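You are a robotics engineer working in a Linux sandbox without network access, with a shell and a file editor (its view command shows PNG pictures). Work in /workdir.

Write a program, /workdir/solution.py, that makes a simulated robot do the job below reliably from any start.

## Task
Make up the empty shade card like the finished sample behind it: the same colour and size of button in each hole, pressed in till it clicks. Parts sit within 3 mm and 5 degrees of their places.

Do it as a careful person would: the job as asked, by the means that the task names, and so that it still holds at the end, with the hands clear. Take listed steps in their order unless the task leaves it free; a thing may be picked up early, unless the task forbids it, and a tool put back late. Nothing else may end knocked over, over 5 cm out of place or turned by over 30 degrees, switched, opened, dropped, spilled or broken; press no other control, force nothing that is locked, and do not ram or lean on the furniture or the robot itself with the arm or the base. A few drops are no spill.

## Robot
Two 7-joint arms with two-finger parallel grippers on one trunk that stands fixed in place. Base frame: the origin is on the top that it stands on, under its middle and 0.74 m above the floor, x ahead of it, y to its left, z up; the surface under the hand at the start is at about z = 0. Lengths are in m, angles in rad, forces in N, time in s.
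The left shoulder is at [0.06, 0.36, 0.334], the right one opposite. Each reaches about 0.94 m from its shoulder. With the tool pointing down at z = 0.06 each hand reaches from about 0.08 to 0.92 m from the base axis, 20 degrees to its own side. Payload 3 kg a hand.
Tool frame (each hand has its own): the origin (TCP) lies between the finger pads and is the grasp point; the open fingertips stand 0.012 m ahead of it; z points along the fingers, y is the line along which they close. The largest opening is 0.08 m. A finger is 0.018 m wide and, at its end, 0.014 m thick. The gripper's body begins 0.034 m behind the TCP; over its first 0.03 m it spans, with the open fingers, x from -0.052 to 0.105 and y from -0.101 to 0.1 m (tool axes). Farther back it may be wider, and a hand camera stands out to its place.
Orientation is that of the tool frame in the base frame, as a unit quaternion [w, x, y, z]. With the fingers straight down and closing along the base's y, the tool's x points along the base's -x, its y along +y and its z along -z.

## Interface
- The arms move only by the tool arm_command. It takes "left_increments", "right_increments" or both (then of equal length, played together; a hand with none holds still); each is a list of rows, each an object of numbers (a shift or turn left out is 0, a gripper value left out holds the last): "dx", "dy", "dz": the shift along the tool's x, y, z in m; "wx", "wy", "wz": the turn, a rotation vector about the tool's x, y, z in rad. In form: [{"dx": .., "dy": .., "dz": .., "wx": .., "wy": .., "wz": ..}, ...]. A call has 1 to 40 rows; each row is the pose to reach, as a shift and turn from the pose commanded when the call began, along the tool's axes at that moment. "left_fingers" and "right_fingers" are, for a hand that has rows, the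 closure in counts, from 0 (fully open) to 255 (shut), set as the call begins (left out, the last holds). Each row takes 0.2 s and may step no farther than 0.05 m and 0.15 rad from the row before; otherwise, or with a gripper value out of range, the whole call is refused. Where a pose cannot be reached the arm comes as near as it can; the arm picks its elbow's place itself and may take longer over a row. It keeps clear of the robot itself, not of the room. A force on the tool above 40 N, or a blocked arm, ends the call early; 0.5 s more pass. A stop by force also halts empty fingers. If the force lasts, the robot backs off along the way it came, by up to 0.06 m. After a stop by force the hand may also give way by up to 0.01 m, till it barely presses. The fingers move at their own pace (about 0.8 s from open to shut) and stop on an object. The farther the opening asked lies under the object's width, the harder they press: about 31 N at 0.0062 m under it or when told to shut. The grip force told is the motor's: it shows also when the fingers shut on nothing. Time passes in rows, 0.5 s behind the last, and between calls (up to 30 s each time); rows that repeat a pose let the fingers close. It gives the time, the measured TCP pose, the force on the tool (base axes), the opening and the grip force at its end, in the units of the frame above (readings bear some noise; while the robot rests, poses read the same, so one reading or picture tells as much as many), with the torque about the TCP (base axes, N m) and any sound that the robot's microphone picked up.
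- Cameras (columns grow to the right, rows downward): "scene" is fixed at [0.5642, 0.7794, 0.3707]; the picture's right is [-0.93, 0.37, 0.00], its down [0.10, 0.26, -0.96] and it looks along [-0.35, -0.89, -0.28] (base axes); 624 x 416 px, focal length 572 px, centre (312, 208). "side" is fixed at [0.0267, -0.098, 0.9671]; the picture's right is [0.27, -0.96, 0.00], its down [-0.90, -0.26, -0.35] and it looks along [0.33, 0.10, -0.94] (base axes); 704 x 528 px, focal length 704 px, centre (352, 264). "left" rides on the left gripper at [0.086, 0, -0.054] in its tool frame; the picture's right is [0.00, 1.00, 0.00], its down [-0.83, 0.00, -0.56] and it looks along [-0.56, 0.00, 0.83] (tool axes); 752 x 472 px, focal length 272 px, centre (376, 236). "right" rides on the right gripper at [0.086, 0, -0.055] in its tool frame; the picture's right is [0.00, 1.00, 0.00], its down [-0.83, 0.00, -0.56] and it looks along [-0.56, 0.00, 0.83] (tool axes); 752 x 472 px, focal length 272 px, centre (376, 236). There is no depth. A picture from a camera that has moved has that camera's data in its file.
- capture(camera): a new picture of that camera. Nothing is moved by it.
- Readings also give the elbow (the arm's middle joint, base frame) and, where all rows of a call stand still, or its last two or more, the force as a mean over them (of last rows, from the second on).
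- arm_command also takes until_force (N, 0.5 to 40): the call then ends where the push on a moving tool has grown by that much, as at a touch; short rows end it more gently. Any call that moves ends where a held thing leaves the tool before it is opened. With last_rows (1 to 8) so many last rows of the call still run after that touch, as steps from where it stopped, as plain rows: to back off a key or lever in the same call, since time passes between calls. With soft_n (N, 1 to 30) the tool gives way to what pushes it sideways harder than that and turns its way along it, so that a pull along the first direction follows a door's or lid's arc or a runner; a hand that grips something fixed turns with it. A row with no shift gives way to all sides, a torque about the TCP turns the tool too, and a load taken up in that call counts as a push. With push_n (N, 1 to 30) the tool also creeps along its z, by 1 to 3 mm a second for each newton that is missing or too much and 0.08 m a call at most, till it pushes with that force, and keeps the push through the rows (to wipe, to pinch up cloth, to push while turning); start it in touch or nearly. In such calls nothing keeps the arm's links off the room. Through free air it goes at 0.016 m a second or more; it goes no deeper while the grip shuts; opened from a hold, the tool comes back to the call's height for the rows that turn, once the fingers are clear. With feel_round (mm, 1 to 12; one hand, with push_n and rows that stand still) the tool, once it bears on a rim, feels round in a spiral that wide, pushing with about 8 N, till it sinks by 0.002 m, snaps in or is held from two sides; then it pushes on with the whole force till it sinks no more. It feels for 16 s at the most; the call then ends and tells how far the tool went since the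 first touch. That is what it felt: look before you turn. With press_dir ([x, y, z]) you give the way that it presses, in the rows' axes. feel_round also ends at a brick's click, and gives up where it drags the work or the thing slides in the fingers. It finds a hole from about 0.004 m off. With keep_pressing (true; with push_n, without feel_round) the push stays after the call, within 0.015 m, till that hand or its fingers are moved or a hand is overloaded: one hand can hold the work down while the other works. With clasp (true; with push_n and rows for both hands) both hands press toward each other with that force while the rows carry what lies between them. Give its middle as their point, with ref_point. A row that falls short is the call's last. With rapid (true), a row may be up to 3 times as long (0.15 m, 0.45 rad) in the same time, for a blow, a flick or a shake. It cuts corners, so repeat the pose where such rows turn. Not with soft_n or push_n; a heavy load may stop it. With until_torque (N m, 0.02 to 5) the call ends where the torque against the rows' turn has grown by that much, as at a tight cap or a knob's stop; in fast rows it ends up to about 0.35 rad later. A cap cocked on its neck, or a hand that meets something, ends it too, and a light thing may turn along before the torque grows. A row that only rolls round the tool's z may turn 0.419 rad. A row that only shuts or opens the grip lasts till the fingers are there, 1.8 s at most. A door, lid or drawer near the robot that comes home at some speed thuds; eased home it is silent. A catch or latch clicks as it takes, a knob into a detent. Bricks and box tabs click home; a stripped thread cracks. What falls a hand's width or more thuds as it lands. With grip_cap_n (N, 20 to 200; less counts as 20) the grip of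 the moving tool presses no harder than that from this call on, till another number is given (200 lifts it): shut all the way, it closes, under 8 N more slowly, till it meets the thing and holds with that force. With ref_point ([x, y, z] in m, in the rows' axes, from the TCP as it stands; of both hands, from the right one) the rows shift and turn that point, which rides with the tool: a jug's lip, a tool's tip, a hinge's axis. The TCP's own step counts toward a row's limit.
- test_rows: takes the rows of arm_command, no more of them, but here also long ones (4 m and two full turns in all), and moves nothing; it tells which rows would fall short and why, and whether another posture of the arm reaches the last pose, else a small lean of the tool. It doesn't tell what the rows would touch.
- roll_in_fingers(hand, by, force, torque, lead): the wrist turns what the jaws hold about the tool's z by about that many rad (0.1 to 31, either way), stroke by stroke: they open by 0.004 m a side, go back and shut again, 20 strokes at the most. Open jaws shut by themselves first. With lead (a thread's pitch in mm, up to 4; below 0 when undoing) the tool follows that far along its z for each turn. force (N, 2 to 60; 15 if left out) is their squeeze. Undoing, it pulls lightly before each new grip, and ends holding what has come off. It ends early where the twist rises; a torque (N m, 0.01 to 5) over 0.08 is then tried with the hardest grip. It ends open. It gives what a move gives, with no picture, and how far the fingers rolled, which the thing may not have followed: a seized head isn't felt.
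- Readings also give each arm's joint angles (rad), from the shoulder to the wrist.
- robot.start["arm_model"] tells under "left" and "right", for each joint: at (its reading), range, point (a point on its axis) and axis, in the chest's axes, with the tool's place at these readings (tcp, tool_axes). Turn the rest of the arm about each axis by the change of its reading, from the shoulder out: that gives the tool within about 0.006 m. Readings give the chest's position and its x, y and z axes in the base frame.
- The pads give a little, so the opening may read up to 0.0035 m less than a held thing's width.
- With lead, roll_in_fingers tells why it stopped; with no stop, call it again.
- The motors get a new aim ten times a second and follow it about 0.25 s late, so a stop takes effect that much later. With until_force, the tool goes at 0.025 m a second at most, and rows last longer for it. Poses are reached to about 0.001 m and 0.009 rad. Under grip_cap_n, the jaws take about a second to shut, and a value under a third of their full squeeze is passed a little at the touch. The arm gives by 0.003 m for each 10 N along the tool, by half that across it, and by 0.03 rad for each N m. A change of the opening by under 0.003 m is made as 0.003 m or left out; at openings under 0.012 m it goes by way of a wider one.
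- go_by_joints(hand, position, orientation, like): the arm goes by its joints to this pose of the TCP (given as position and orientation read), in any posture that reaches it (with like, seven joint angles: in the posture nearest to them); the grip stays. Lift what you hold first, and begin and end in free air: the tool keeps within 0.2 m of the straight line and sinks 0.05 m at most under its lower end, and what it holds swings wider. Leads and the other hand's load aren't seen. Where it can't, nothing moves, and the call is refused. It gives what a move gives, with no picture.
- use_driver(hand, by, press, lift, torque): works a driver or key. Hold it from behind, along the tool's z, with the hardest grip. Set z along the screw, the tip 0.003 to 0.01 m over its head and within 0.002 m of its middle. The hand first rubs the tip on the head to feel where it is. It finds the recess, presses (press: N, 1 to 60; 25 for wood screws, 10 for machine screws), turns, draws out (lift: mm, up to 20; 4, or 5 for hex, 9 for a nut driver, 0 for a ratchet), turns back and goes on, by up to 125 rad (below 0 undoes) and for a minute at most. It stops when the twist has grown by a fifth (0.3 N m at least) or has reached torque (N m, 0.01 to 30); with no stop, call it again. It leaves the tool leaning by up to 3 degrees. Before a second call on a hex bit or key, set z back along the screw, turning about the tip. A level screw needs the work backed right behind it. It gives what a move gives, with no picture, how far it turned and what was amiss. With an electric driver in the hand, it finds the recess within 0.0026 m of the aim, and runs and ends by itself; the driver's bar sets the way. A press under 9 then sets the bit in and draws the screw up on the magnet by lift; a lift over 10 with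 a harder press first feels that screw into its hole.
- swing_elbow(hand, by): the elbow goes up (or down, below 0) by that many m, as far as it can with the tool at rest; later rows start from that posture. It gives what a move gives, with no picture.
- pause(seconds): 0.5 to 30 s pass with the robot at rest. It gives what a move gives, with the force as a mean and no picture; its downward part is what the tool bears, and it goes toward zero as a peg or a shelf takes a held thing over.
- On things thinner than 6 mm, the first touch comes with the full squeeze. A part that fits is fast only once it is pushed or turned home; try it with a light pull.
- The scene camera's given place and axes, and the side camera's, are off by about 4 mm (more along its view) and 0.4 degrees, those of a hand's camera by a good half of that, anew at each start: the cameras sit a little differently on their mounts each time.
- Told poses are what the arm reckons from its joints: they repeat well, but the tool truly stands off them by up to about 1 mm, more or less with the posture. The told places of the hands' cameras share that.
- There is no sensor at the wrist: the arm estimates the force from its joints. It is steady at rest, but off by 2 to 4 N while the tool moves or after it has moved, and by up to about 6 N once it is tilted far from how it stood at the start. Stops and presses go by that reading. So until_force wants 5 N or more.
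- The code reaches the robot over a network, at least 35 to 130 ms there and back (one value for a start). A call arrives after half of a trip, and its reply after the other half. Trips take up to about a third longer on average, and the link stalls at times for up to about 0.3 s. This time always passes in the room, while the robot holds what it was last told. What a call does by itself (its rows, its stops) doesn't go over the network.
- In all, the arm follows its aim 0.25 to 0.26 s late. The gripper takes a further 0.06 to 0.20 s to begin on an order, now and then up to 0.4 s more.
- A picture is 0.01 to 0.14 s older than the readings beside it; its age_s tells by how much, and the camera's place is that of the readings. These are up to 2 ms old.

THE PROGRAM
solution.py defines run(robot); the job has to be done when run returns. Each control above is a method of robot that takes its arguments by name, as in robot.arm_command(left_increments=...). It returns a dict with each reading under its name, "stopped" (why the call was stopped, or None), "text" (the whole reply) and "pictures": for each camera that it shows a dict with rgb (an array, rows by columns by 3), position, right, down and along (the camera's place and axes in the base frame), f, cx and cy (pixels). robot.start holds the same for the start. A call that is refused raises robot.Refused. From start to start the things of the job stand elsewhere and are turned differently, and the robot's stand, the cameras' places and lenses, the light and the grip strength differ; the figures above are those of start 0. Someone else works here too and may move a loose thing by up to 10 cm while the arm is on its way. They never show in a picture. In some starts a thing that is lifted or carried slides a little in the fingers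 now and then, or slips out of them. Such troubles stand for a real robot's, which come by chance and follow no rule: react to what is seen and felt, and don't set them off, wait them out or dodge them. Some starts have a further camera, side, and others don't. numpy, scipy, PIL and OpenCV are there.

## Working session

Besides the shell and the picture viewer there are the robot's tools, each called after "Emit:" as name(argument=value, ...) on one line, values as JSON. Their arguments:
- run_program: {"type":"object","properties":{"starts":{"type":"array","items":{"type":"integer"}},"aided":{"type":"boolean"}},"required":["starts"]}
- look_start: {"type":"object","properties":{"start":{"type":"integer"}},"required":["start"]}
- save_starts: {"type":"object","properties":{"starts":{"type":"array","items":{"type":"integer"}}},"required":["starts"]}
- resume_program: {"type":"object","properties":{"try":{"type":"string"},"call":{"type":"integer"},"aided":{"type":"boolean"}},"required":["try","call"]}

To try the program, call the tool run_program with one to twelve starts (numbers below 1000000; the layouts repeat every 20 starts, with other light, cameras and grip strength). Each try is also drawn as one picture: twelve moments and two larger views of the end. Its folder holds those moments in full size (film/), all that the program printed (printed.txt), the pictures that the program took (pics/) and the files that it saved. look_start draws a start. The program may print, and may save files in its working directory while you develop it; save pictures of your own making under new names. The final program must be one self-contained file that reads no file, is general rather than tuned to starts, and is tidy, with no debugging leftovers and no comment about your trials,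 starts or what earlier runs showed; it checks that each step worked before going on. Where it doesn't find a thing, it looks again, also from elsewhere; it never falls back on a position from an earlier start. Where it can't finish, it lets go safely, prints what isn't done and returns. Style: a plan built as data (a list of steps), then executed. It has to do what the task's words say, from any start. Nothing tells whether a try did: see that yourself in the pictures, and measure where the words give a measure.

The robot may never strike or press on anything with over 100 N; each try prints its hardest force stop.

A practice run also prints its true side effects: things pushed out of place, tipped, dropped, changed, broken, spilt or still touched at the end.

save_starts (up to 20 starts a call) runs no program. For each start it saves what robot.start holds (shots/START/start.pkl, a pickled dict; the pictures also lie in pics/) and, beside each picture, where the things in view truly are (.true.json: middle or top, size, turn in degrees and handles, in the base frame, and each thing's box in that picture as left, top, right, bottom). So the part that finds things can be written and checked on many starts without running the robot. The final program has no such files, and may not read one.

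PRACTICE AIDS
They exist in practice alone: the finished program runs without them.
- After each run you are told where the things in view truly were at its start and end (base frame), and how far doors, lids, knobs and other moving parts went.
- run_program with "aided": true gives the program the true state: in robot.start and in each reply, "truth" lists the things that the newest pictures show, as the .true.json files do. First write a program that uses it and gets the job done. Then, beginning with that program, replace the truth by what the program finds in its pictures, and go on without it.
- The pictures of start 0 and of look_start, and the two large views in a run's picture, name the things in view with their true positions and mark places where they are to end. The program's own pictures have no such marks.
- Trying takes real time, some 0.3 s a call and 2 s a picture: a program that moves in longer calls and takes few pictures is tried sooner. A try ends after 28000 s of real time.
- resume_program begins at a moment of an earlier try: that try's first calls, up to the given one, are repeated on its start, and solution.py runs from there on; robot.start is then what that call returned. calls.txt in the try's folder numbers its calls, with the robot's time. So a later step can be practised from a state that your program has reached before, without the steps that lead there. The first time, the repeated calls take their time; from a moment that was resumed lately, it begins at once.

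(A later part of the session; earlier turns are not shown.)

```bash
cd /workdir && cat src/b_vision.py
```

```text
# ------------------------------------------------------------------ seeing

OUTWARD = circle(40)
EDGE_GLOSS = 0.35  # pixels of a glossy button's outline that mirror its surroundings
TABLE_STEP = 0.001
TABLE = lattice(np.arange(0.0, 0.70, TABLE_STEP), np.arange(-0.52, 0.52, TABLE_STEP))


@dataclass(eq=False)
class Blob:
    """A patch of button colour; extent is its reach along each OUTWARD direction."""
    colour: str
    centre: np.ndarray
    extent: np.ndarray
    area: float


@dataclass(eq=False)
class Button:
    """A loose button; its diameter is a guess until the fingers have measured it."""
    colour: str
    diameter: float
    origin: np.ndarray
    measured: bool = False
    axis: np.ndarray = field(default_factory=UP.copy)

    @property
    def middle(self):
        return self.origin + self.axis * HEAD / 2

    @property
    def tilt(self):
        return np.arctan2(length(self.axis[:2]), self.axis[2])

    @property
    def size(self):
        return nearest_size(self.diameter)

    @property
    def kind(self):
        return self.size, self.colour


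class View:
    """A hand camera's picture; mount corrects the camera's told place and axes."""

    def __init__(self, picture, mount, in_the_way=()):
        self.picture = picture
        self.focal = picture["f"]
        self.middle = np.array([picture["cx"], picture["cy"]]) - 0.5
        self.set_mount(mount)
        self.hidden = np.ones(picture["rgb"].shape[:2], np.uint8)
        self.hidden[2:-2, 2:-2] = 0
        for points in in_the_way:
            hull = cv2.convexHull(np.round(self.project(points)).astype(np.int32))
            cv2.fillConvexPoly(self.hidden, hull, 1)
            cv2.polylines(self.hidden, [hull], True, 1, 7)

    def set_mount(self, mount):
        told = np.stack([self.picture[key] for key in ("right", "down", "along")], axis=1)
        self.position = self.picture["position"] + told @ mount[:3]
        self.axes = told @ Rotation.from_rotvec(mount[3:6]).as_matrix()
        return self

    def project(self, points):
        local = (points - self.position) @ self.axes
        return self.middle + self.focal * local[..., :2] / np.maximum(local[..., 2:], 0.005)

    def ray(self, pixels):
        return lifted((pixels - self.middle) / self.focal, 1.0) @ self.axes.T

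    def at_height(self, pixels, z):
        ray = self.ray(pixels)
        return self.position + ray * (z - self.position[2]) / np.minimum(ray[..., 2:], -1e-3)

    def read(self, image, pixels):
        """An image's values at fractional pixels, zero beyond its border."""
        grid = np.atleast_2d(pixels).astype(np.float32)
        grid = grid.reshape(-1, grid.shape[-2], 2)
        values = cv2.remap(image, grid, None, cv2.INTER_LINEAR)
        return values.reshape(pixels.shape[:-1] + image.shape[2:])

    def covers(self, mask, points):
        return self.read(mask.astype(np.float32), self.project(points)) > 0.5

    def shows(self, points):
        return self.covers(self.hidden == 0, points)

    def shows_disc(self, centre, radius):
        return self.shows(centre + lifted(np.vstack([circle(12) * radius, (0, 0)]), 0.0)).all()

    @cached_property
    def rgb(self):
        """The picture from 0 to 1, white-balanced on its brighter part."""
        rgb = np.asarray(self.picture["rgb"], np.float32) / 255
        pixels = rgb[::4, ::4].reshape(-1, 3) + 1e-3
        level = pixels.min(axis=1)
        low, high = np.percentile(level, (60, 90))
        pale = pixels[(level >= low) & (level <= high)]
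        white = np.median(pale / pale.mean(axis=1, keepdims=True), axis=0)
        return rgb / np.clip(white, 0.85, 1.15)

    @cached_property
    def hsv(self):
        return cv2.split(cv2.cvtColor(cv2.GaussianBlur(self.rgb, (0, 0), 0.6), cv2.COLOR_RGB2HSV))

    def tinted(self, hue, spread, saturation):
        h, s, v = self.hsv
        return (np.abs((h - hue + 180) % 360 - 180) < spread) & (s > saturation) & (s * v > 0.04)

    @cached_property
    def masks(self):
        return {name: self.tinted(*shade) & (self.hidden == 0) for name, shade in COLOURS.items()}

    @cached_property
    def wood(self):
        return self.tinted(32, 20, 0.22) & ~self.masks["orange"]

    @cached_property
    def navy(self):
        return self.tinted(220, 30, 0.15)

    @cached_property
    def blobs(self):
        found = []
        for colour, mask in self.masks.items():
            mask = cv2.morphologyEx(mask.astype(np.uint8), cv2.MORPH_OPEN, disc(1))
            mask = cv2.morphologyEx(mask, cv2.MORPH_CLOSE, disc(2))
            for outline in cv2.findContours(mask, cv2.RETR_EXTERNAL, cv2.CHAIN_APPROX_NONE)[0]:
                hull = cv2.convexHull(outline)
                m = cv2.moments(hull)
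                if m["m00"] > 30 and cv2.contourArea(outline) > 0.45 * m["m00"]:
                    centre = np.array([m["m10"], m["m01"]]) / m["m00"]
                    found.append(Blob(colour, centre, self.edge_extent(hull[:, 0]), m["m00"]))
        return found

    def edge_extent(self, hull):
        """Refine a hull's extent to where the colour is half way to its surroundings'."""
        reach = hull @ OUTWARD.T
        weights = np.exp(2 * (reach - reach.max(axis=0)))
        tips = weights.T @ hull / weights.sum(axis=0)[:, None]
        steps = np.arange(5.0, -4.0, -0.25)
        lines = tips[:, None] + steps[:, None] * OUTWARD[:, None]
        sideways = OUTWARD[:, None, ::-1] * (1, -1)
        colours = np.mean([self.read(self.rgb, lines + k * sideways) for k in (-1, 0, 1)], axis=0)
        ground = colours[:, steps > 3.4].mean(axis=1, keepdims=True) + 0.01
        ground /= length(ground)[..., None]
        unlike = length(colours - (colours * ground).sum(axis=2, keepdims=True) * ground)
        half = np.median(unlike[:, steps < -0.5], axis=1, keepdims=True) / 2
        edge = steps[((unlike >= half) & (steps < 3.4)).argmax(axis=1)] + 0.125
        return (tips * OUTWARD).sum(axis=1) + edge

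    @cached_property
    def edges(self):
        """Edge directions as doubled-angle vectors, long where an edge stands out."""
        level = cv2.GaussianBlur(np.log(self.rgb + 0.05), (0, 0), 0.6)
        du, dv = (cv2.Scharr(level, -1, *order, scale=1 / 32) for order in ((1, 0), (0, 1)))
        vectors = np.dstack([(du ** 2 - dv ** 2).mean(axis=2), (2 * du * dv).mean(axis=2)])
        nearby = cv2.dilate(length(vectors), disc(2))
        return vectors / (nearby + 0.02 ** 2)[..., None]

    def extent(self, points):
        return (self.project(points) @ OUTWARD.T).max(axis=0)


def disc(radius):
    return cv2.getStructuringElement(cv2.MORPH_ELLIPSE, (2 * radius + 1,) * 2)


def peak_offset(before, peak, after):
    return np.clip(0.5 * (before - after) / np.minimum(before - 2 * peak + after, -1e-9), -1, 1)


def find_eyelet(view, xy, search=0.005):
    """The middle of the brass eyelet near a point of the card, or None."""
    if not view.shows_disc(lifted(xy, CARD_TOP), 0.009):
        return None
    step, half = 0.00025, 30
    slack = round(search / step)
    offsets = lattice(*[np.arange(-half - slack, half + slack + 1) * step] * 2)
    patch = view.read(view.rgb, view.project(lifted(xy + offsets, CARD_TOP)))
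    slope = np.dstack(np.gradient(cv2.GaussianBlur(np.log(patch[..., 2] + 0.03), (0, 0), 1.2)))
    slope /= (cv2.dilate(length(slope), disc(3)) + 0.015)[..., None]
    spokes = offsets[slack:-slack, slack:-slack]
    rim = np.exp(-((length(spokes) - EYELET_RADIUS) / 0.0004) ** 2)
    outward = spokes / EYELET_RADIUS * (rim / rim.sum())[..., None]
    score = cv2.matchTemplate(slope, outward.astype(np.float32), cv2.TM_CCORR)
    i, j = np.unravel_index(score.argmax(), score.shape)
    if score[i, j] < 0.52 or min(i, j) == 0 or max(i, j) == 2 * slack:
        return None
    shift = (i + peak_offset(*score[i - 1:i + 2, j]), j + peak_offset(*score[i, j - 1:j + 2]))
    return xy + (np.array(shift) - slack) * step


def find_eyelets(view, card, search=0.005):
    found = {cell: find_eyelet(view, xy, search) for cell, xy in enumerate(to_base(card, CELLS))}
    return {cell: xy for cell, xy in found.items() if xy is not None}


def fit_on_plane(view, blob, origin, axes):
    """Origin, diameter and misfit (m) of a button that stands on a known plane."""
    def misfit(x):
        points = origin + (button_points(x[2]) + (x[0], x[1], 0)) @ axes.T
        return view.extent(points) - EDGE_GLOSS - blob.extent

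    fit = least_squares(misfit, [0.0, 0.0, SIZES["medium"]], x_scale=0.001, max_nfev=8)
    pixel = length(origin - view.position) / view.focal
    return origin + axes[:, :2] @ fit.x[:2], fit.x[2], fit.fun.std() * pixel


def standing_buttons(view, z, near=None, within=np.inf):
    """The fully shown buttons, taken to stand upright on a surface at height z."""
    found = []
    for blob in view.blobs:
        guess = lifted(view.at_height(blob.centre, z + HEAD / 2)[:2], z)
        if length(guess - view.position) > 0.55:
            continue
        if near is not None and length(guess[:2] - near[:2]) > within:
            continue
        origin, diameter, misfit = fit_on_plane(view, blob, guess, np.eye(3))
        if (0.011 < diameter < 0.033 and misfit < 0.0015
                and view.shows_disc(origin + UP * HEAD / 2, diameter / 2 + 0.001)):
            found.append(Button(blob.colour, diameter, origin))
    return found


def match_rims(view, origin, axes, diameter, slack):
    """Slide a button's outline and rims over the picture's edges, by slack pixels.

    Returns the best score and the pixel where the button's origin then lies.
    """
    hull = view.project(origin + button_points(diameter) @ axes.T)
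    pixels, normals = [hull[(hull @ OUTWARD.T).argmax(axis=0)]], [OUTWARD]
    for radius in (diameter / 2 - CHAMFER, diameter / 2 * DOME_SHARE):
        rim = view.project(origin + lifted(circle(32) * radius, HEAD) @ axes.T)
        pixels.append(rim)
        normals.append((np.roll(rim, -1, axis=0) - np.roll(rim, 1, axis=0))[:, ::-1] * (1, -1))
    pixels, normals = np.vstack(pixels), heading(2 * bearing(np.vstack(normals).T))
    best = np.zeros(2)
    for reach, step in ((np.ceil(slack), 1.0), ((0.75, 0.75), 0.25)):
        shifts = best + box_points(-np.array(reach), reach, step)
        scores = (view.read(view.edges, pixels + shifts[:, None]) * normals).sum(axis=2).mean(axis=1)
        best = shifts[scores.argmax()]
    return scores.max(), view.project(origin) + best


def groove_share(view, origin, axes, diameter):
    """How much of the dark groove round a button's dome shows where it should."""
    level = cv2.GaussianBlur(np.log(view.rgb.max(axis=2) + 0.02), (0, 0), 0.5)
    lines = np.minimum(cv2.morphologyEx(level, cv2.MORPH_BLACKHAT, disc(2)) / 0.15, 1)
    groove = view.project(origin + lifted(circle(32) * diameter / 2 * DOME_SHARE, HEAD) @ axes.T)
    return view.read(lines, groove + box_points((-2, -2), (2, 2), 0.5)[:, None]).mean(axis=1).max()


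def measure_button(view, expected):
    """Origin and diameter of a button that stands about as expected in a close view, or None."""
    rough, diameters = expected, SIZES.values()
    if expected.colour in COLOURS:
        near = [button for button in standing_buttons(view, expected.origin[2], expected.origin, 0.015)
                if button.colour == expected.colour]
        if not near:
            return None
        rough = near[0]
        diameters = [SIZES[(expected if expected.measured else rough).size]]
    slack = 0.005 * view.focal / length(rough.origin - view.position)
    matches = [(*match_rims(view, rough.origin, np.eye(3), diameter, (slack, slack)), diameter)
               for diameter in diameters]
    score, pixel, diameter = max(matches, key=lambda match: match[0])
    DEBUG('rims', [float(round(m[0], 2)) for m in matches], round(rough.diameter * 1e3, 1))
    return (view.at_height(pixel, rough.origin[2]), diameter) if score > 0.2 else None


def low_patches(first, second, colour):
    """The points just above the table where two views both show a colour."""
    heights = np.arange(0.004, 0.034, 0.002)[:, None]
    for a, b in product(first.blobs, second.blobs):
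        if a.colour == b.colour == colour:
            points = first.at_height(a.centre, heights)
            gaps = length(points - second.at_height(b.centre, heights))
            if gaps.min() < 0.005:
                yield points[gaps.argmin()]


def fit_stray(views, colour, spot):
    """The button that lies any way up at a spot, from several close views, or None."""
    sightings = []
    for view in views:
        near = [(-blob.area, view, blob) for blob in view.blobs if blob.colour == colour
                and length(view.at_height(blob.centre, spot[2]) - spot) < 0.02]
        sightings += [option[1:] for option in cheapest_first(near)[:1]]
    if len(sightings) < 2:
        return None

    def frame(x):
        axes = Rotation.from_rotvec(np.r_[x[3:5] * 100, 0]).as_matrix() @ guess
        return x[:3] - axes[:, 2] * HEAD / 2, axes

    def misfit(x):
        origin, axes = frame(x)
        points = origin + button_points(x[5], shank=True) @ axes.T
        return np.concatenate([view.extent(points) - EDGE_GLOSS - blob.extent for view, blob in sightings])

    options = []
    for angles in [(0, 0), (0, np.pi), *product(np.arange(4) * np.pi / 2, (0.6, 1.6))]:
        guess = turn("ZY", *angles)
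        fit = least_squares(misfit, np.r_[spot, 0, 0, SIZES["medium"]],
                            loss="soft_l1", f_scale=0.5, x_scale=0.001, max_nfev=25)
        origin, axes = frame(fit.x)
        # The outline is much the same either way up; the groove round the dome tells.
        grooves = [groove_share(view, origin, axes, SIZES[nearest_size(fit.x[5])]) for view, _ in sightings
                   if (view.position - origin) @ axes[:, 2] > 0.5 * length(view.position - origin)]
        error = np.abs(fit.fun).mean()
        if error < 2.5 and 0.014 < fit.x[5] < 0.032:
            button = Button(colour, fit.x[5], origin, axis=axes[:, 2])
            options.append((error + sum(0.4 - groove for groove in grooves), button))
            DEBUG('   option', round(options[-1][0], 2), round(error, 2), np.round(grooves, 2), round(np.degrees(button.tilt)), round(bearing(button.axis), 2), round(button.diameter * 1e3, 1))
    return cheapest_first(options)[0][1] if options else None


def dark_spots(view):
    """Small dark spots on a pale, even ground at the card's height."""
    pixels = view.project(lifted(TABLE, CARD_TOP))
    grey = np.log(view.read(view.rgb, pixels).mean(axis=2) + 0.03)
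    ring = disc(14).astype(np.float32) - np.pad(disc(9), 5)
    ring /= ring.sum()
    around = cv2.filter2D(grey, -1, ring)
    uneven = np.sqrt(np.maximum(cv2.filter2D(grey ** 2, -1, ring) - around ** 2, 0))
    score = around - cv2.GaussianBlur(grey, (0, 0), 2.0) - 1.5 * uneven
    pale = cv2.filter2D(view.read(view.hsv[1], pixels), -1, ring) < 0.25
    return TABLE[(score == cv2.dilate(score, disc(10))) & (score > 0.25) & pale]


def header_share(view, card):
    """How much of the shown part of the header is navy, or None if little is shown."""
    points = lifted(to_base(card, HEADER), CARD_TOP)
    shown = view.shows(points)
    return view.covers(view.navy, points)[shown].mean() if shown.sum() >= 20 else None


def find_card(view):
    """The card's place, from its grid of holes or buttons and its header, or None."""
    marks = np.array([*dark_spots(view),
                      *(button.origin[:2] for button in standing_buttons(view, CARD_TOP))])
    best, best_score = None, 0.0
    for a, b in permutations(marks, 2):
        if abs(length(b - a) - PITCH[0]) > 0.004:
            continue
        for anchor in CELLS:
            place = fit_place(np.array([anchor, anchor + (PITCH[0], 0)]), np.array([a, b]))
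            gaps = length(to_base(place, CELLS)[:, None] - marks)
            hit = gaps.min(axis=1) < 0.007
            if hit.sum() < max(9, best_score - 2):
                continue
            place = fit_place(CELLS[hit], marks[gaps.argmin(axis=1)[hit]])
            share = header_share(view, place) or 0.0
            if share > 0.35 and hit.sum() + 2 * share > best_score:
                best, best_score = place, hit.sum() + 2 * share
    return best


def fit_mount(views, card):
    """A camera's mount correction, the card's place and the misfit in pixels."""
    sightings = []
    for view in views:
        eyelets = find_eyelets(view, card, search=0.011)
        if len(eyelets) >= 4:
            pixels = view.project(lifted(list(eyelets.values()), CARD_TOP))
            sightings.append((view, CELLS[list(eyelets)], pixels))
    if len(sightings) < len(views):
        raise Trouble("the card's eyelets are not where they were expected")

    def misfit(x):
        gaps = [view.set_mount(x).project(lifted(to_base(x[6:], cells), CARD_TOP)) - pixels
                for view, cells, pixels in sightings]
        return np.r_[np.vstack(gaps).ravel(), x[:3] * 100, x[3:6] * 60]

    fit = least_squares(misfit, np.r_[np.zeros(6), card], loss="soft_l1", x_scale=0.001)
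    return fit.x[:6], fit.x[6:], np.abs(fit.fun).mean()


def find_blocks(view):
    """Places of the wooden blocks that the view shows whole."""
    points = lifted(TABLE, BLOCK_TOP / 2)
    wood = view.covers(view.wood | np.any(list(view.masks.values()), axis=0), points)
    wood = cv2.morphologyEx(wood.astype(np.uint8), cv2.MORPH_CLOSE, disc(2))
    corners = box_points((*-BLOCK_HALF, 0.0), (*BLOCK_HALF, BLOCK_TOP), 1.0)
    found = []
    for outline in cv2.findContours(wood, cv2.RETR_EXTERNAL, cv2.CHAIN_APPROX_NONE)[0]:
        if not 0.8 < cv2.contourArea(outline) * TABLE_STEP ** 2 / (4 * BLOCK_HALF.prod()) < 1.5:
            continue
        solid = cv2.drawContours(np.zeros_like(wood), [outline], 0, 1, cv2.FILLED)
        solid = cv2.morphologyEx(solid, cv2.MORPH_OPEN, disc(22)) > 0
        patch = TABLE[solid]
        centre, sides, angle = cv2.minAreaRect((patch * 1000).astype(np.float32))
        place = np.r_[np.array(centre) / 1000, np.radians(angle + 90 * (sides[0] < sides[1]))]
        box = lifted(to_base(place, corners[:, :2]), corners[:, 2])
        expected = np.ptp(to_local(place, view.at_height(view.project(box), BLOCK_TOP / 2)), axis=0)
        if (np.abs(np.sort(sides)[::-1] / 1000 - expected).max() < 0.012
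                and view.covers(view.wood, lifted(patch[::20], BLOCK_TOP)).mean() > 0.5):
            found.append(place)
    return found


def socket_is_empty(view, xy):
    """Whether bare wood shows all round a block's hole."""
    return view.covers(view.wood, lifted(xy + circle(16) * 0.007, BLOCK_TOP)).mean() > 0.9


def bare_table(view):
    """Where the view shows nothing but the plain table top."""
    grey = cv2.GaussianBlur(np.log(view.rgb.mean(axis=2) + 0.05), (0, 0), 0.8)
    busy = (np.abs(grey - cv2.GaussianBlur(grey, (0, 0), 2.5)) > 0.04) | (view.hsv[1] > 0.3)
    busy = cv2.morphologyEx(busy.astype(np.uint8), cv2.MORPH_CLOSE, disc(9))
    return view.covers((busy | view.hidden) == 0, lifted(TABLE, 0.0))


def sample_face(place):
    """Middle and axes of the sample card's face."""
    return lifted(place[:2], SAMPLE_MIDDLE), turn("ZX", place[2], SAMPLE_LEAN)


def on_sample(place, xy, height=0.0):
    middle, axes = sample_face(place)
    return middle + lifted(xy, height) @ axes.T


def find_sample(view):
    """The sample's place, from its leaning grid of buttons and red header, or None."""
    centres = np.array([blob.centre for blob in view.blobs]).reshape(-1, 2)
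    heads = on_sample(np.zeros(3), CELLS, HEAD / 2)
    red = view.tinted(0, 15, 0.4)

    def gaps(place):
        to_blobs = view.project(on_sample(place, CELLS, HEAD / 2))[:, None] - centres
        return to_blobs[np.arange(len(CELLS)), length(to_blobs).argmin(axis=1)]

    best, best_score = None, 0.0
    for cell in (0, 1, 2, 4, 5, 6, 8, 9, 10):
        for a, b in permutations(view.at_height(centres, heads[cell, 2])[:, :2], 2):
            if abs(length(b - a) - PITCH[0]) > 0.005 or abs(wrap(bearing(b - a) + np.pi / 2)) > 1.2:
                continue
            place = fit_place(heads[cell:cell + 2, :2], np.array([a, b]))
            hit = length(gaps(place)) < 7
            if hit.sum() >= 8 and hit.sum() > best_score:
                place = least_squares(lambda x: gaps(x)[hit].ravel(), place, x_scale=0.01).x
                if view.covers(red, on_sample(place, HEADER)).mean() > 0.3:
                    best, best_score = place, hit.sum()
    return best


def read_sample_cells(view, place):
    """(size, colour) for each of the sample's cells that shows clearly."""
    kinds = {}
    for cell, xy in enumerate(CELLS):
        head = view.project(on_sample(place, xy, HEAD / 2))
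        blob = min(view.blobs, key=lambda blob: length(blob.centre - head))
        seat = on_sample(place, xy)
        origin, diameter, misfit = fit_on_plane(view, blob, seat, sample_face(place)[1])
        size = nearest_size(diameter)
        rim = on_sample(place, xy + circle(12) * (diameter / 2 + 0.002), HEAD / 2)
        if (length(origin - seat) < 0.004 and misfit < 0.001
                and abs(diameter - SIZES[size]) < 0.002 and view.shows(rim).all()):
            kinds[cell] = (size, blob.colour)
    return kinds
```

```bash
cd /workdir && cat dev/wrap.py dev/x_drop.py dev/build.sh; grep -v -e '->' runs/013_start93/debug.txt | wc -l; grep -v -e '->' runs/013_start93/debug.txt | grep -E "stray|toppled|take|set down|handover|press|TROUBLE|STEP|top " | cut -c1-200 | head -230
```

```text
# ---- practice wrapper (not part of the final program)
import pickle as _pk, traceback as _tb
_LOG=[]; _TXT=open('debug.txt','w')
def DEBUG(*a): print(f'[{len(_LOG)}]',*a,file=_TXT,flush=True)
def TRUTH(size,colour):
    for n,k,r in _LOG[::-1]:
        for t in r.get('truth',[]):
            if t['name']==f'{size} {colour} button': return 'T',t['centre'],t['tilt']
_print=print; _N=[0]
def print(*a,**k):
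    if not k: _N[0]+=1
    if k or _N[0]<5 or str(a[0]).startswith(('All','Not')): _print(*(a if k else [str(x)[:110] for x in a]),**k)
class _Spy:
    def __init__(s,r): s._r=r; s.start=r.start; s.Refused=r.Refused
    def __getattr__(s,n):
        f=getattr(s._r,n)
        def call(**kw):
            rep=f(**kw); _LOG.append((n,kw,rep))
            if n!='test_rows' and (rep.get('stopped') or rep.get('heard')): DEBUG('   ->',rep.get('t'),str(rep.get('stopped'))[:110],rep.get('heard'))
            if n=='test_rows' and 'short' in rep['text']: DEBUG('   test',rep['text'][:150])
            return rep
        return call
_run=run
def run(robot):
    try: _run(_Spy(robot))
    finally: _pk.dump((robot.start,_LOG),open('log.pkl','wb'))

_line_up=Job.line_up; _dropped=set(); _rng=[None]
def _drop_line_up(self,cell):
    arm=self.active; load=arm.load; b=self.bench
    if _rng[0] is None: _rng[0]=np.random.default_rng(int(abs(arm.mount[0])*1e8))
    if cell not in _dropped:
        _dropped.add(cell)
        goal=raised(b.poses_for(arm,b.hole(cell),load.offset,load.lean,.03)[0][1],HOVER)
        route=next(b.routes(arm,goal,.03)); P=between(arm.pose,route,.01,.1); k=int(_rng[0].integers(3,len(P)))
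        arm.go(*P[1:3],*P[3:k:4],P[k]); arm.load=None
        arm.move(*P[k+4::4],goal,opening=SIZES[load.size]+.004); arm.move(goal)
        DEBUG('FORCED DROP',np.round(P[k],2))
        raise Trouble('drop')
    return _line_up(self,cell)
Job.line_up=_drop_line_up
#!/bin/sh
cd /workdir; cat src/[a-z]_*.py dev/wrap.py $1 > solution.py; python3 -m py_compile solution.py
797
[0] STEP clear_hands ()
[2] STEP survey ('right',)
[4] STEP read_sample ('right',)
[10] STEP calibrate ('right',)
[22] STEP calibrate ('left',)
[36] STEP take_stock ()
[42] STEP fill (8,)
[51] TROUBLE drop
[51] STEP fill (8,)
[75] stray [0.276 0.082 0.018] (array([0.2729, 0.0805, 0.008 ]), 25, np.float64(-1.26), np.float64(0.0278)) ('T', [0.273, 0.08, 0.008], 30)
[81] toppled right 8.2 [0.27 0.08 0.02 1.88 0.6 ] 1.04 False
[84] take 0.0264 35.2
[87] set down [ 0.5  -0.24  0.02  0.12  0.6 ] -0.44
[105] stray [ 0.495 -0.239  0.014] (array([ 0.4978, -0.2405,  0.0082]), 31, np.float64(-3.06), np.float64(0.0276)) ('T', [0.499, -0.241, 0.008], 31)
[107] toppled right 1.2 [ 0.49 -0.24  0.02  0.08 -0.3 ] 0.25 True
[110] take 0.0266 35.0
[115] press (0.0, 0.0) [ 0.3 -0.4  1.5] False
[122] top 12 [-0.2  0.3 -1.1] True
[122] STEP empty_hand ()
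[122] STEP fill (11,)
[135] TROUBLE drop
[135] STEP fill (11,)
[150] stray [ 0.271 -0.179  0.008] (array([ 0.2718, -0.1787,  0.012 ]), 165, np.float64(-3.02), np.float64(0.0278)) ('T', [0.271, -0.178, 0.009], 180)
[155] take 0.0046 35.4
[162] handover 0.0264 [ 0.  -0.7  0.3]
[172] press (0.0, 0.0) [ 0.3 -0.4 -2.9] True
[173] STEP empty_hand ()
[173] STEP fill (5,)
[186] TROUBLE drop
[186] STEP fill (5,)
[201] stray [ 0.187 -0.103  0.008] (array([ 0.1876, -0.1039,  0.0081]), 34, np.float64(2.8), np.float64(0.0226)) ('T', [0.187, -0.104, 0.008], 36)
[203] toppled left 6.2 [ 0.18 -0.1   0.02 -3.49  0.15] -0.45 False
[206] take 0.0218 35.2
[208] set down [ 0.16 -0.14  0.02 -2.27 -0.3 ] 0.15
[227] stray [ 0.161 -0.143  0.014] (array([ 0.1588, -0.1428,  0.0076]), 37, np.float64(-1.85), np.float64(0.0222)) ('T', [0.159, -0.143, 0.008], 37)
[235] toppled left 5.6 [ 0.16 -0.15  0.02 -1.85  0.15] -0.49 False
[238] take 0.0218 34.7
[240] set down [ 0.16 -0.14  0.02 -2.27 -0.3 ] 0.19
[259] stray [ 0.158 -0.143  0.012] (array([ 0.1575, -0.1437,  0.0075]), 36, np.float64(-2.11), np.float64(0.0224)) ('T', [0.157, -0.144, 0.008], 36)
[261] toppled left 5.9 [ 0.16 -0.15  0.02 -2.11  0.15] -0.47 False
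[264] take 0.0218 35.0
[266] set down [ 0.16 -0.14  0.02 -2.27 -0.3 ] 0.17
[288] stray [ 0.443 -0.507  0.02 ] None ('T', [0.156, -0.141, 0.008], 37)
[301] stray [ 0.153 -0.14   0.006] (array([ 0.1556, -0.1404,  0.008 ]), 37, np.float64(-2.36), np.float64(0.0224)) ('T', [0.156, -0.141, 0.008], 37)
[306] toppled left 6.2 [ 0.15 -0.14  0.02 -2.36  0.15] -0.5 False
[309] take 0.0218 34.3
[311] set down [ 0.16 -0.14  0.02 -2.27 -0.3 ] 0.2
[313] TROUBLE the medium teal button is still not in
[313] STEP fill (5,)
[330] stray [ 0.158 -0.143  0.01 ] (array([ 0.1582, -0.1433,  0.008 ]), 35, np.float64(-2.1), np.float64(0.0224)) ('T', [0.158, -0.144, 0.008], 36)
[335] toppled left 5.9 [ 0.16 -0.15  0.02 -2.1   0.15] -0.45 False
[338] take 0.0221 34.9
[340] set down [ 0.16 -0.14  0.02 -2.27 -0.3 ] 0.15
[358] stray [ 0.157 -0.143  0.006] (array([ 0.1585, -0.1419,  0.0077]), 35, np.float64(-1.72), np.float64(0.0222)) ('T', [0.158, -0.142, 0.008], 37)
[363] toppled left 5.3 [ 0.16 -0.14  0.02 -1.72  0.15] -0.45 False
[366] take 0.0216 35.3
[368] set down [ 0.16 -0.14  0.02 -2.27 -0.3 ] 0.15
[387] stray [ 0.155 -0.142  0.01 ] (array([ 0.1554, -0.1426,  0.0075]), 36, np.float64(-2.59), np.float64(0.0224)) ('T', [0.155, -0.143, 0.008], 37)
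[389] toppled left 6.4 [ 0.15 -0.14  0.02 -2.59  0.15] -0.47 False
[392] take 0.0218 35.2
[394] set down [ 0.16 -0.14  0.02 -2.27 -0.3 ] 0.17
[415] stray [ 0.158 -0.144  0.01 ] (array([ 0.1581, -0.1436,  0.0074]), 34, np.float64(-1.96), np.float64(0.0221)) ('T', [0.158, -0.144, 0.008], 37)
[420] toppled left 5.7 [ 0.16 -0.15  0.02 -1.96  0.15] -0.45 False
[423] take 0.0218 35.6
[425] set down [ 0.16 -0.14  0.02 -2.27 -0.3 ] 0.15
[427] TROUBLE the medium teal button is still not in
[427] STEP fill (5,)
[447] stray [ 0.441 -0.502  0.024] None ('T', [0.159, -0.144, 0.008], 37)
[460] stray [ 0.159 -0.144  0.01 ] (array([ 0.1587, -0.1434,  0.0077]), 36, np.float64(-1.89), np.float64(0.0222)) ('T', [0.159, -0.144, 0.008], 37)
[465] toppled left 5.6 [ 0.16 -0.15  0.02 -1.89  0.15] -0.47 False
[468] take 0.0218 34.8
[470] set down [ 0.16 -0.14  0.02 -2.27 -0.3 ] 0.17
[488] stray [ 0.154 -0.142  0.006] (array([ 0.1541, -0.1418,  0.0071]), 33, np.float64(-0.95), np.float64(0.0222)) ('T', [0.154, -0.142, 0.008], 37)
[490] toppled left 1.8 [ 0.16 -0.15  0.02 -0.95  0.3 ] -0.28 True
[493] take 0.0216 34.7
[498] press (0.0, 0.0) [1.  0.1 7. ] False
[500] press (-1.5, 0.0) [-0.9  0.6  7. ] False
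[502] press (1.5, 0.0) [ 0.3 -0.7  6.7] False
[504] press (0.0, 1.3) [1.6 0.2 6.8] False
[506] press (0.0, -1.3) [-0.9 -0.4  6.8] False
[508] press (-3.0, 0.0) [-2.  2.  7.] False
[510] press (3.0, 0.0) [ 1.8 -2.1  6.6] False
[512] press (-4.5, 0.0) [-2.2  3.6  7. ] False
[514] press (4.5, 0.0) [ 2.5 -4.1  2.1] False
[521] top 12 [-0.4 -0.4 -0.9] True
[521] STEP empty_hand ()
[521] STEP fill (6,)
[531] TROUBLE drop
[531] STEP fill (6,)
[546] stray [0.31  0.061 0.022] (array([0.3096, 0.0617, 0.0216]), 34, np.float64(-1.92), np.float64(0.0225)) ('T', [0.31, 0.061, 0.022], 36)
[548] toppled left 0.7 [ 0.31  0.06  0.03 -1.92  0.6 ] 0.01 True
[551] take 0.0221 34.8
[556] press (0.0, 0.0) [ 0.4 -0.6  0.5] False
[563] top 12 [ 0.   0.1 -1. ] True
[563] STEP empty_hand ()
[563] STEP fill (0,)
[573] TROUBLE drop
[573] STEP fill (0,)
[588] stray [ 0.34  -0.046  0.022] (array([ 0.3414, -0.0462,  0.023 ]), 88, np.float64(2.09), np.float64(0.0174)) ('T', [0.341, -0.046, 0.023], 90)
[590] toppled left 6.7 [ 0.34 -0.04  0.03 -1.05 -0.3 ] 1.23 False
[593] take 0.0166 35.0
[595] set down [ 0.16 -0.14  0.02 -0.62  0.6 ] -0.63
[613] stray [ 0.158 -0.136  0.004] (array([ 0.1601, -0.1372,  0.0064]), 39, np.float64(-3.05), np.float64(0.018)) ('T', [0.16, -0.137, 0.007], 45)
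[615] toppled left 6.4 [ 0.16 -0.14  0.02  0.09  0.  ] 0.68 False
[618] take 0.0168 34.6
[620] set down [ 0.16 -0.14  0.02 -0.62  0.6 ] -0.08
[638] stray [ 0.155 -0.137  0.004] (array([ 0.157 , -0.1378,  0.0068]), 38, np.float64(2.54), np.float64(0.018)) ('T', [0.157, -0.138, 0.008], 44)
[640] toppled left 6.6 [ 0.16 -0.14  0.02 -0.6   0.3 ] 0.96 False
[643] take 0.0168 35.0
[645] set down [ 0.16 -0.14  0.02 -0.62  0.6 ] -0.36
[663] stray [ 0.157 -0.137  0.01 ] (array([ 0.1568, -0.1385,  0.007 ]), 37, np.float64(2.45), np.float64(0.018)) ('T', [0.157, -0.139, 0.007], 45)
[665] toppled left 6.5 [ 0.16 -0.14  0.02 -0.69  0.15] 0.8 False
[668] take 0.0168 35.1
[670] set down [ 0.16 -0.14  0.02 -0.62  0.6 ] -0.2
[672] TROUBLE the small pink button is still not in
[672] STEP fill (0,)
[688] stray [ 0.157 -0.137  0.008] (array([ 0.158 , -0.1382,  0.0068]), 36, np.float64(2.55), np.float64(0.018)) ('T', [0.158, -0.138, 0.008], 44)
[690] toppled left 6.5 [ 0.16 -0.14  0.02 -0.59  0.3 ] 0.93 False
[693] take 0.0168 34.9
[695] set down [ 0.16 -0.14  0.02 -0.62  0.6 ] -0.33
[713] stray [ 0.158 -0.137  0.008] (array([ 0.1582, -0.1382,  0.0071]), 34, np.float64(2.56), np.float64(0.0181)) ('T', [0.158, -0.139, 0.008], 44)
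[715] toppled left 6.5 [ 0.16 -0.14  0.02 -0.58  0.3 ] 0.9 False
[718] take 0.0168 35.0
[720] set down [ 0.16 -0.14  0.02 -0.62  0.6 ] -0.3
[738] stray [ 0.158 -0.137  0.008] (array([ 0.1588, -0.1388,  0.0068]), 35, np.float64(2.38), np.float64(0.018)) ('T', [0.159, -0.139, 0.008], 44)
[740] toppled left 6.3 [ 0.16 -0.14  0.02 -0.76  0.15] 0.77 False
[743] take 0.0166 35.1
[745] set down [ 0.16 -0.14  0.02 -0.62  0.6 ] -0.17
[763] stray [ 0.158 -0.138  0.008] (array([ 0.158 , -0.1393,  0.0076]), 41, np.float64(2.64), np.float64(0.0179)) ('T', [0.158, -0.14, 0.008], 44)
[765] toppled left 6.6 [ 0.16 -0.14  0.02 -3.65  0.15] -0.57 False
[768] take 0.0168 34.9
[770] set down [ 0.16 -0.14  0.02 -2.27 -0.3 ] 0.27
[772] TROUBLE the small pink button is still not in
[772] STEP fill (0,)
[788] stray [ 0.157 -0.142  0.006] (array([ 0.1586, -0.1417,  0.0071]), 41, np.float64(-2.38), np.float64(0.0177)) ('T', [0.158, -0.142, 0.008], 44)
[790] toppled left 6.2 [ 0.16 -0.14  0.02 -2.38  0.15] -0.57 False
[793] take 0.0168 34.9
[795] set down [ 0.16 -0.14  0.02 -2.27 -0.3 ] 0.27
[813] stray [ 0.155 -0.143  0.004] (array([ 0.1574, -0.1424,  0.0073]), 41, np.float64(-2.36), np.float64(0.0176)) ('T', [0.157, -0.143, 0.008], 44)
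[815] toppled left 6.2 [ 0.16 -0.14  0.02 -2.36  0.15] -0.56 False
[818] take 0.0173 34.8
[820] set down [ 0.16 -0.14  0.02 -2.27 -0.3 ] 0.26
[838] stray [ 0.155 -0.143  0.004] (array([ 0.157 , -0.1421,  0.0069]), 42, np.float64(-2.13), np.float64(0.0175)) ('T', [0.157, -0.142, 0.007], 45)
[840] toppled left 6.2 [ 0.16 -0.14  0.02 -2.13  0.15] -0.58 False
[843] take 0.0168 35.1
[845] set down [ 0.16 -0.14  0.02 -2.27 -0.3 ] 0.28
[863] stray [ 0.159 -0.142  0.01 ] (array([ 0.1587, -0.1419,  0.0074]), 43, np.float64(-2.34), np.float64(0.0176)) ('T', [0.159, -0.142, 0.008], 44)
[865] toppled left 6.2 [ 0.16 -0.14  0.02 -2.34  0.15] -0.59 False
[868] take 0.017 34.9
[870] set down [ 0.16 -0.14  0.02 -2.27 -0.3 ] 0.29
[872] TROUBLE the small pink button is still not in
[872] STEP fill (0,)
[891] stray [ 0.151 -0.148  0.006] (array([ 0.1528, -0.1472,  0.0115]), 139, np.float64(-2.37), np.float64(0.0177)) ('T', [0.152, -0.148, 0.009], 90)
[896] take 0.0 27.4
[897] TROUBLE the fingers missed the pink button
[897] STEP fill (0,)
[914] stray [ 0.153 -0.159  0.008] (array([ 0.1552, -0.1596,  0.0089]), 92, np.float64(-2.96), np.float64(0.0171)) ('T', [0.155, -0.16, 0.009], 90)
[916] toppled left 8.8 [ 0.15 -0.16  0.02 -2.96  0.  ] -1.61 False
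[919] take 0.0166 34.4
[921] set down [ 0.16 -0.14  0.02 -2.27 -0.3 ] 1.31
[939] stray [ 0.154 -0.143  0.004] (array([ 0.1574, -0.1427,  0.0087]), 92, np.float64(-2.29), np.float64(0.0175)) ('T', [0.157, -0.143, 0.009], 90)
[941] toppled left 7.9 [ 0.15 -0.15  0.02 -2.29  0.15] -1.46 False
[944] take 0.0166 34.9
[946] set down [ 0.16 -0.14  0.02 -2.27 -0.3 ] 1.16
[964] stray [ 0.16  -0.138  0.004] (array([ 0.1619, -0.1381,  0.0074]), 43, np.float64(-2.3), np.float64(0.0176)) ('T', [0.162, -0.138, 0.008], 44)
[966] toppled left 6.2 [ 0.16 -0.14  0.02 -2.3   0.15] -0.6 False
[969] take 0.0168 35.1
[971] set down [ 0.16 -0.14  0.02 -2.27 -0.3 ] 0.3
[989] stray [ 0.158 -0.142  0.008] (array([ 0.1583, -0.1417,  0.0073]), 42, np.float64(-2.31), np.float64(0.0176)) ('T', [0.158, -0.142, 0.007], 45)
[991] toppled left 6.2 [ 0.16 -0.14  0.02 -2.31  0.15] -0.58 False
[994] take 0.0168 35.1
[996] set down [ 0.16 -0.14  0.02 -2.27 -0.3 ] 0.28
[998] TROUBLE the small pink button is still not in
[998] STEP empty_hand ()
[998] STEP fill (1,)
[1008] TROUBLE drop
[1008] STEP fill (1,)
[1023] stray [ 0.298 -0.101  0.026] (array([ 0.2972, -0.1015,  0.0223]), 6, np.float64(1.28), np.float64(0.0179)) ('T', [0.297, -0.102, 0.023], 0)
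[1034] press (0.0, 0.0) [ 0.1  0.2 -0. ] True
[1035] STEP empty_hand ()
[1035] STEP fill (2,)
[1045] TROUBLE drop
[1045] STEP fill (2,)
[1060] stray [ 0.354 -0.062  0.024] (array([ 0.3528, -0.061 ,  0.0228]), 89, np.float64(-0.11), np.float64(0.0172)) ('T', [0.353, -0.061, 0.023], 90)
[1062] toppled left 6.9 [ 0.36 -0.06  0.03 -0.11  0.45] -1.1 False
[1065] take 0.0166 35.1
[1068] set down [ 0.16 -0.14  0.02 -2.27 -0.3 ] 0.8
[1086] stray [ 0.189 -0.137  0.008] (array([ 0.1881, -0.1376,  0.0092]), 93, np.float64(-0.28), np.float64(0.0172)) ('T', [0.189, -0.138, 0.009], 90)
[1088] toppled left 7.5 [ 0.19 -0.14  0.02 -0.28  0.3 ] -1.33 False
[1091] take 0.0166 35.1
[1093] set down [ 0.16 -0.14  0.02 -2.27 -0.3 ] 1.03
[1114] stray [ 0.141 -0.152  0.004] (array([ 0.1421, -0.1515,  0.0083]), 140, np.float64(-0.79), np.float64(0.016)) ('T', [0.143, -0.153, 0.009], 180)
[1119] take 0.0046 35.4
[1126] handover 0.0168 [ 0.1  0.1 -0.5]
[1136] press (0.0, 0.0) [-0.2 -0.3 -0.3] True
[1137] STEP empty_hand ()
[1137] STEP fill (3,)
[1147] TROUBLE drop
[1147] STEP fill (3,)
[1162] stray [ 0.348 -0.113  0.022] (array([ 0.3482, -0.113 ,  0.0154]), 13, np.float64(0.3), np.float64(0.0171)) ('T', [0.35, -0.113, 0.017], 0)
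[1167] top 12 [-0.1 -0.4 -0.9] True
[1167] STEP empty_hand ()
[1167] STEP fill (9,)
[1177] TROUBLE drop
[1177] STEP fill (9,)
[1192] stray [ 0.231 -0.03   0.022] (array([ 0.2323, -0.0305,  0.0222]), 3, np.float64(-1.8), np.float64(0.0275)) ('T', [0.234, -0.031, 0.023], 0)
[1203] press (0.0, 0.0) [-0.2 -0.4  0.1] True
[1204] STEP empty_hand ()
[1204] STEP fill (10,)
[1214] TROUBLE drop
[1214] STEP fill (10,)
[1229] stray [0.25  0.075 0.01 ] (array([0.2506, 0.0737, 0.0086]), 2, np.float64(-1.72), np.float64(0.0276)) ('T', [0.253, 0.074, 0.009], 0)
[1240] press (0.0, 0.0) [-0.6 -0.5 -0. ] True
[1241] STEP empty_hand ()
[1241] STEP fill (4,)
[1251] TROUBLE drop
[1251] STEP fill (4,)
[1266] stray [0.21  0.079 0.01 ] (array([0.2098, 0.0798, 0.0081]), 8, np.float64(-1.81), np.float64(0.0229)) ('T', [0.211, 0.08, 0.009], 0)
[1277] press (0.0, 0.0) [-0.6 -0.1 -0.4] True
[1278] STEP empty_hand ()
[1278] STEP fill (7,)
[1288] TROUBLE drop
[1288] STEP fill (7,)
[1303] stray [ 0.296 -0.123  0.022] None ('T', [0.298, -0.123, 0.023], 180)
[1324] stray [ 0.448 -0.366  0.026] None ('T', [0.298, -0.123, 0.023], 180)
[1324] TROUBLE the medium orange button is not in sight
[1324] STEP fill (7,)
[1339] stray [ 0.297 -0.123  0.024] None ('T', [0.298, -0.123, 0.023], 180)
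[1360] stray [ 0.448 -0.366  0.026] None ('T', [0.298, -0.123, 0.023], 180)
[1360] TROUBLE the medium orange button is not in sight
```

```bash
cd /workdir && cat dev/logs.py dev/ed.py dev/mont.py; sed -n '/^\[1288\]/,/^\[1324\]/p' runs/013_start93/debug.txt | cut -c1-200; sed -n '/^\[488\]/,/^\[500\]/p' runs/013_start93/debug.txt | cut -c1-200;  grep -v -e '->' runs/013_start81/debug.txt | grep -E "stray|toppled|take|set down|handover|press|TROUBLE|top " | grep -v "TROUBLE drop" | sed 's/np.float64//g; s/array//' | cut -c1-150
```

```text
import pickle,sys,glob,re,time
sys.path.insert(0,'/workdir/dev')
from mont import mont
def DEBUG(*a): pass
exec(''.join(open(f).read() for f in sorted(glob.glob('/workdir/src/[a-z]_*.py'))))
WANT={4*r+c:(z,k) for r,z in enumerate(SIZES) for c,k in enumerate(COLOURS)}
def views(d):
    """(index, arm, view, truth so far, truth now) for each hand picture of a run"""
    s,l=pickle.load(open(d+'/log.pkl','rb')); txt=open(d+'/debug.txt').read()
    mounts={h:np.array(m.split(),float)/1e3 for h,m in re.findall(r'calib (\w+) \[(.*?)\]',txt)}
    class R:
        start=s
        def capture(camera): return cur
    arms={h:Arm(R,h) for h in SHOULDERS}; T={t['name']:t for t in s.get('truth',[])}; st=s
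    for i,(n,k,cur) in enumerate(l):
        if 'left_position' in cur:
            st=cur
            for a in arms.values(): a.note(cur)
        now={t['name']:t for t in cur.get('truth',[])}; T.update(now)
        if n=='capture' and k['camera'] in arms:
            a=arms[k['camera']]; a.mount=mounts.get(a.name,np.zeros(6)); a.load=None
            if st[a.name+'_gripper_force']>10 and a.opening>.012:
                a.load=Load('pink',nearest_size(a.opening+.0014),np.array([0,0,.0135]),np.arcsin(a.axes[2,0]) if a.position[2]<.1 else 0.)
            yield i,a,a.look(),T,now
def true_card(T):
    c=T['empty shade card']; return np.r_[c['centre'][:2],np.radians(c['yaw'])]
def true_filled(T):
    h=to_base(true_card(T),CELLS)
    return {c for c in range(12) for n,t in T.items() if n.endswith('button') and t['centre'][2]<.02 and length(h[c]-t['centre'][:2])<.008}
H,V,A,B,J=['/workdir/src/'+n for n in('a_head.py','b_vision.py','c_arm.py','d_bench.py','e_job.py')]
def sub(f,a,b):
    s=open(f).read(); assert s.count(a)==1,(f,a,s.count(a)); open(f,'w').write(s.replace(a,b))
def span(f,a,b,new):
    s=open(f).read(); assert s.count(a)==1,(f,a,s.count(a)); i=s.index(a); j=s.index(b,i+1) if b else len(s); open(f,'w').write(s[:i]+new+s[j:])
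import sys
from PIL import Image
def mont(files,out,cols=2,crop=None,scale=1):
    ims=[Image.open(f).convert('RGB') if isinstance(f,str) else Image.fromarray(f) for f in files]
    if crop: ims=[i.crop(crop) for i in ims]
    ims=[i.resize((int(i.width*scale),int(i.height*scale)),Image.BICUBIC) for i in ims]
    W=max(i.width for i in ims);H=max(i.height for i in ims)
    im=Image.new('RGB',(W*cols,H*((len(ims)+cols-1)//cols)))
    for k,i in enumerate(ims): im.paste(i,(k%cols*W,k//cols*H))
    im.save(out)
[1288] FORCED DROP [ 0.29 -0.08  0.06  0.89  0.  ]
[1288] TROUBLE drop
[1288] STEP fill (7,)
[1303] stray [ 0.296 -0.123  0.022] None ('T', [0.298, -0.123, 0.023], 180)
[1324] stray [ 0.448 -0.366  0.026] None ('T', [0.298, -0.123, 0.023], 180)
[488]    option 0.6 0.58 [0.38] 33 -0.95 22.2
[488]    option 1.45 1.45 [] 158 2.29 22.0
[488]    option 0.57 0.58 [0.41] 33 -0.95 22.2
[488]    option 0.59 0.58 [0.39] 33 -0.95 22.2
[488]    option 0.59 0.58 [0.39] 33 -0.95 22.2
[488]    option 1.74 1.68 [0.34] 90 1.79 21.6
[488]    option 0.61 0.58 [0.37] 33 -0.95 22.2
[488]    option 1.45 1.45 [] 158 2.29 22.0
[488]    option 0.61 0.58 [0.37] 33 -0.95 22.2
[488]    option 1.94 1.94 [] 97 -1.5 21.9
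[488] stray [ 0.154 -0.142  0.006] (array([ 0.1541, -0.1418,  0.0071]), 33, np.float64(-0.95), np.float64(0.0222)) ('T', [0.154, -0.142, 0.008], 37)
[490] toppled left 1.8 [ 0.16 -0.15  0.02 -0.95  0.3 ] -0.28 True
[493] take 0.0216 34.7
[496] card 7 7 0.7321428571428571
[496] eyelet [ 0.28 -0.03  0.03 -1.05 -0.28] [-0.7  0. ]
[496] load 0.28 [-0.7 -0.4 -2.5] [ 1.1  0.  13.1] ('T', [0.28, -0.02, 0.049], 4)
[498]    -> 543.5 stopped in row 5 (left hand): the force on the tool changed by as much as was asked; the commanded pose now li None
[498] press (0.0, 0.0) [1.  0.1 7. ] False
[500]    -> 546.1 stopped in row 5 (left hand): the force on the tool changed by as much as was asked; the commanded pose now li None
[22] TROUBLE the card's eyelets are not where they were expected
[48] STEP take_stock ()
[72] stray [0.302 0.081 0.026] (([0.3031, 0.0812, 0.0221]), 28, (-2.14), (0.0277)) ('T', [0.303, 0.081, 0.022], 30)
[74] toppled left 0.9 [ 0.3   0.08  0.03 -2.14  0.45] -0.04 True
[77] take 0.0267 23.6
[82] press (0.0, 0.0) [ 0.3  0.1 -0.2] True
[108] stray [0.341 0.124 0.012] (([0.3421, 0.1223, 0.0092]), 35, (1.81), (0.0278)) ('T', [0.342, 0.123, 0.01], 38)
[114] toppled right 3.1 [0.34 0.13 0.02 1.81 0.45] -0.17 True
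[117] take 0.0267 24.2
[122] press (0.0, 0.0) [ 0.6 -0.2 -0.2] True
[151] stray [ 0.309 -0.134  0.012] (([ 0.3098, -0.1354,  0.0091]), 16, (1.72), (0.0276)) ('T', [0.309, -0.135, 0.009], 0)
[162] press (0.0, 0.0) [ 0.4 -0.5  0.4] True
[188] stray [ 0.246 -0.163  0.026] (([ 0.2455, -0.1663,  0.0201]), 4, (1.75), (0.0232)) ('T', [0.245, -0.166, 0.021], 0)
[199] press (0.0, 0.0) [ 0.1 -0.3  0.1] True
[225] stray [0.382 0.079 0.016] (([0.3821, 0.0772, 0.0153]), 5, (2.36), (0.0226)) ('T', [0.382, 0.077, 0.016], 0)
[236] press (0.0, 0.0) [-0.7  0.5  0.2] True
[262] stray [ 0.362 -0.067  0.018] (([ 0.3615, -0.0676,  0.0228]), 3, (2.27), (0.0225)) ('T', [0.361, -0.068, 0.023], 0)
[273] press (0.0, 0.0) [-0.4 -0.4  0. ] True
[299] stray [ 0.396 -0.025  0.004] (([ 0.3928, -0.018 ,  0.0213]), 41, (1.35), (0.0177)) ('T', [0.393, -0.018, 0.022], 44)
[301] toppled left 3.0 [ 0.39 -0.01  0.03  1.35  0.6 ] -0.12 True
[304] take 0.0168 23.9
[309] press (0.0, 0.0) [-0.2  0.  -0. ] True
[335] stray [ 0.339 -0.058  0.026] (([ 0.34  , -0.059 ,  0.0227]), 6, (2.73), (0.0175)) ('T', [0.339, -0.059, 0.023], 0)
[346] press (0.0, 0.0) [-0.6  0.4 -0.1] True
[372] stray [0.421 0.233 0.02 ] (([0.4208, 0.228 , 0.0202]), 5, (3.11), (0.0181)) ('T', [0.42, 0.228, 0.021], 0)
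[383] press (0.0, 0.0) [-0.3  0.  -0.4] True
[409] stray [ 0.394 -0.189  0.012] (([ 0.3929, -0.188 ,  0.0225]), 167, (-0.58), (0.0184)) ('T', [0.392, -0.189, 0.02], 44)
[414] take 0.0 19.3
[415] TROUBLE the fingers missed the orange button
[431] stray [ 0.395 -0.191  0.008] (([ 0.3939, -0.1883,  0.022 ]), 176, (-0.12), (0.0185)) ('T', [0.392, -0.189, 0.019], 45)
[436] take 0.0 19.2
[437] TROUBLE the fingers missed the orange button
[454] stray [ 0.392 -0.188  0.016] (([ 0.3924, -0.1853,  0.0213]), 137, (-2.03), (0.0183)) ('T', [0.39, -0.188, 0.02], 44)
[456] toppled left 16.6 [ 0.39 -0.19  0.03 -3.03  0.6 ] -2.07 False
[459] take 0.0172 23.8
[461] set down [ 0.22 -0.08  0.02 -1.22 -0.3 ] 1.77
[470] stray [ 0.25  -0.531  0.012] None ('T', [0.222, -0.076, 0.009], 90)
[479] stray [ 0.218 -0.075  0.004] (([ 0.223 , -0.0765,  0.0087]), 85, (2.73), (0.0167)) ('T', [0.222, -0.076, 0.009], 90)
[481] toppled left 7.3 [ 0.22 -0.07  0.02 -0.41 -0.15] 1.33 False
[484] take 0.0168 24.5
[486] set down [ 0.22 -0.08  0.02 -1.37  0.6 ] -0.73
[495] stray [ 0.249 -0.532  0.012] None ('T', [0.22, -0.08, 0.007], 45)
[504] stray [ 0.219 -0.079  0.008] (([ 0.2203, -0.0795,  0.0069]), 40, (1.8), (0.0176)) ('T', [0.22, -0.08, 0.007], 45)
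[510] toppled right 3.2 [ 0.22 -0.07  0.02  1.8   0.6 ] -0.1 True
[513] take 0.0168 23.6
[518] press (0.0, 0.0) [0.2 0.6 0.2] False
[525] top 12 [ 0.1  0.4 -1. ] True
[550] stray [0.26  0.225 0.022] (([0.2605, 0.2248, 0.0204]), 4, (-2.06), (0.0277)) ('T', [0.259, 0.225, 0.021], 0)
[561] press (0.0, 0.0) [-0.1  0.2 -0.8] True
[587] stray [0.331 0.076 0.024] (([0.3303, 0.0777, 0.0217]), 34, (-1.08), (0.0227)) ('T', [0.329, 0.078, 0.022], 37)
[589] toppled right 2.2 [ 0.33  0.07  0.03 -1.08  0.6 ] 0.01 True
[592] take 0.0215 23.3
[597] press (0.0, 0.0) [ 0.4  0.1 -0.3] True
```

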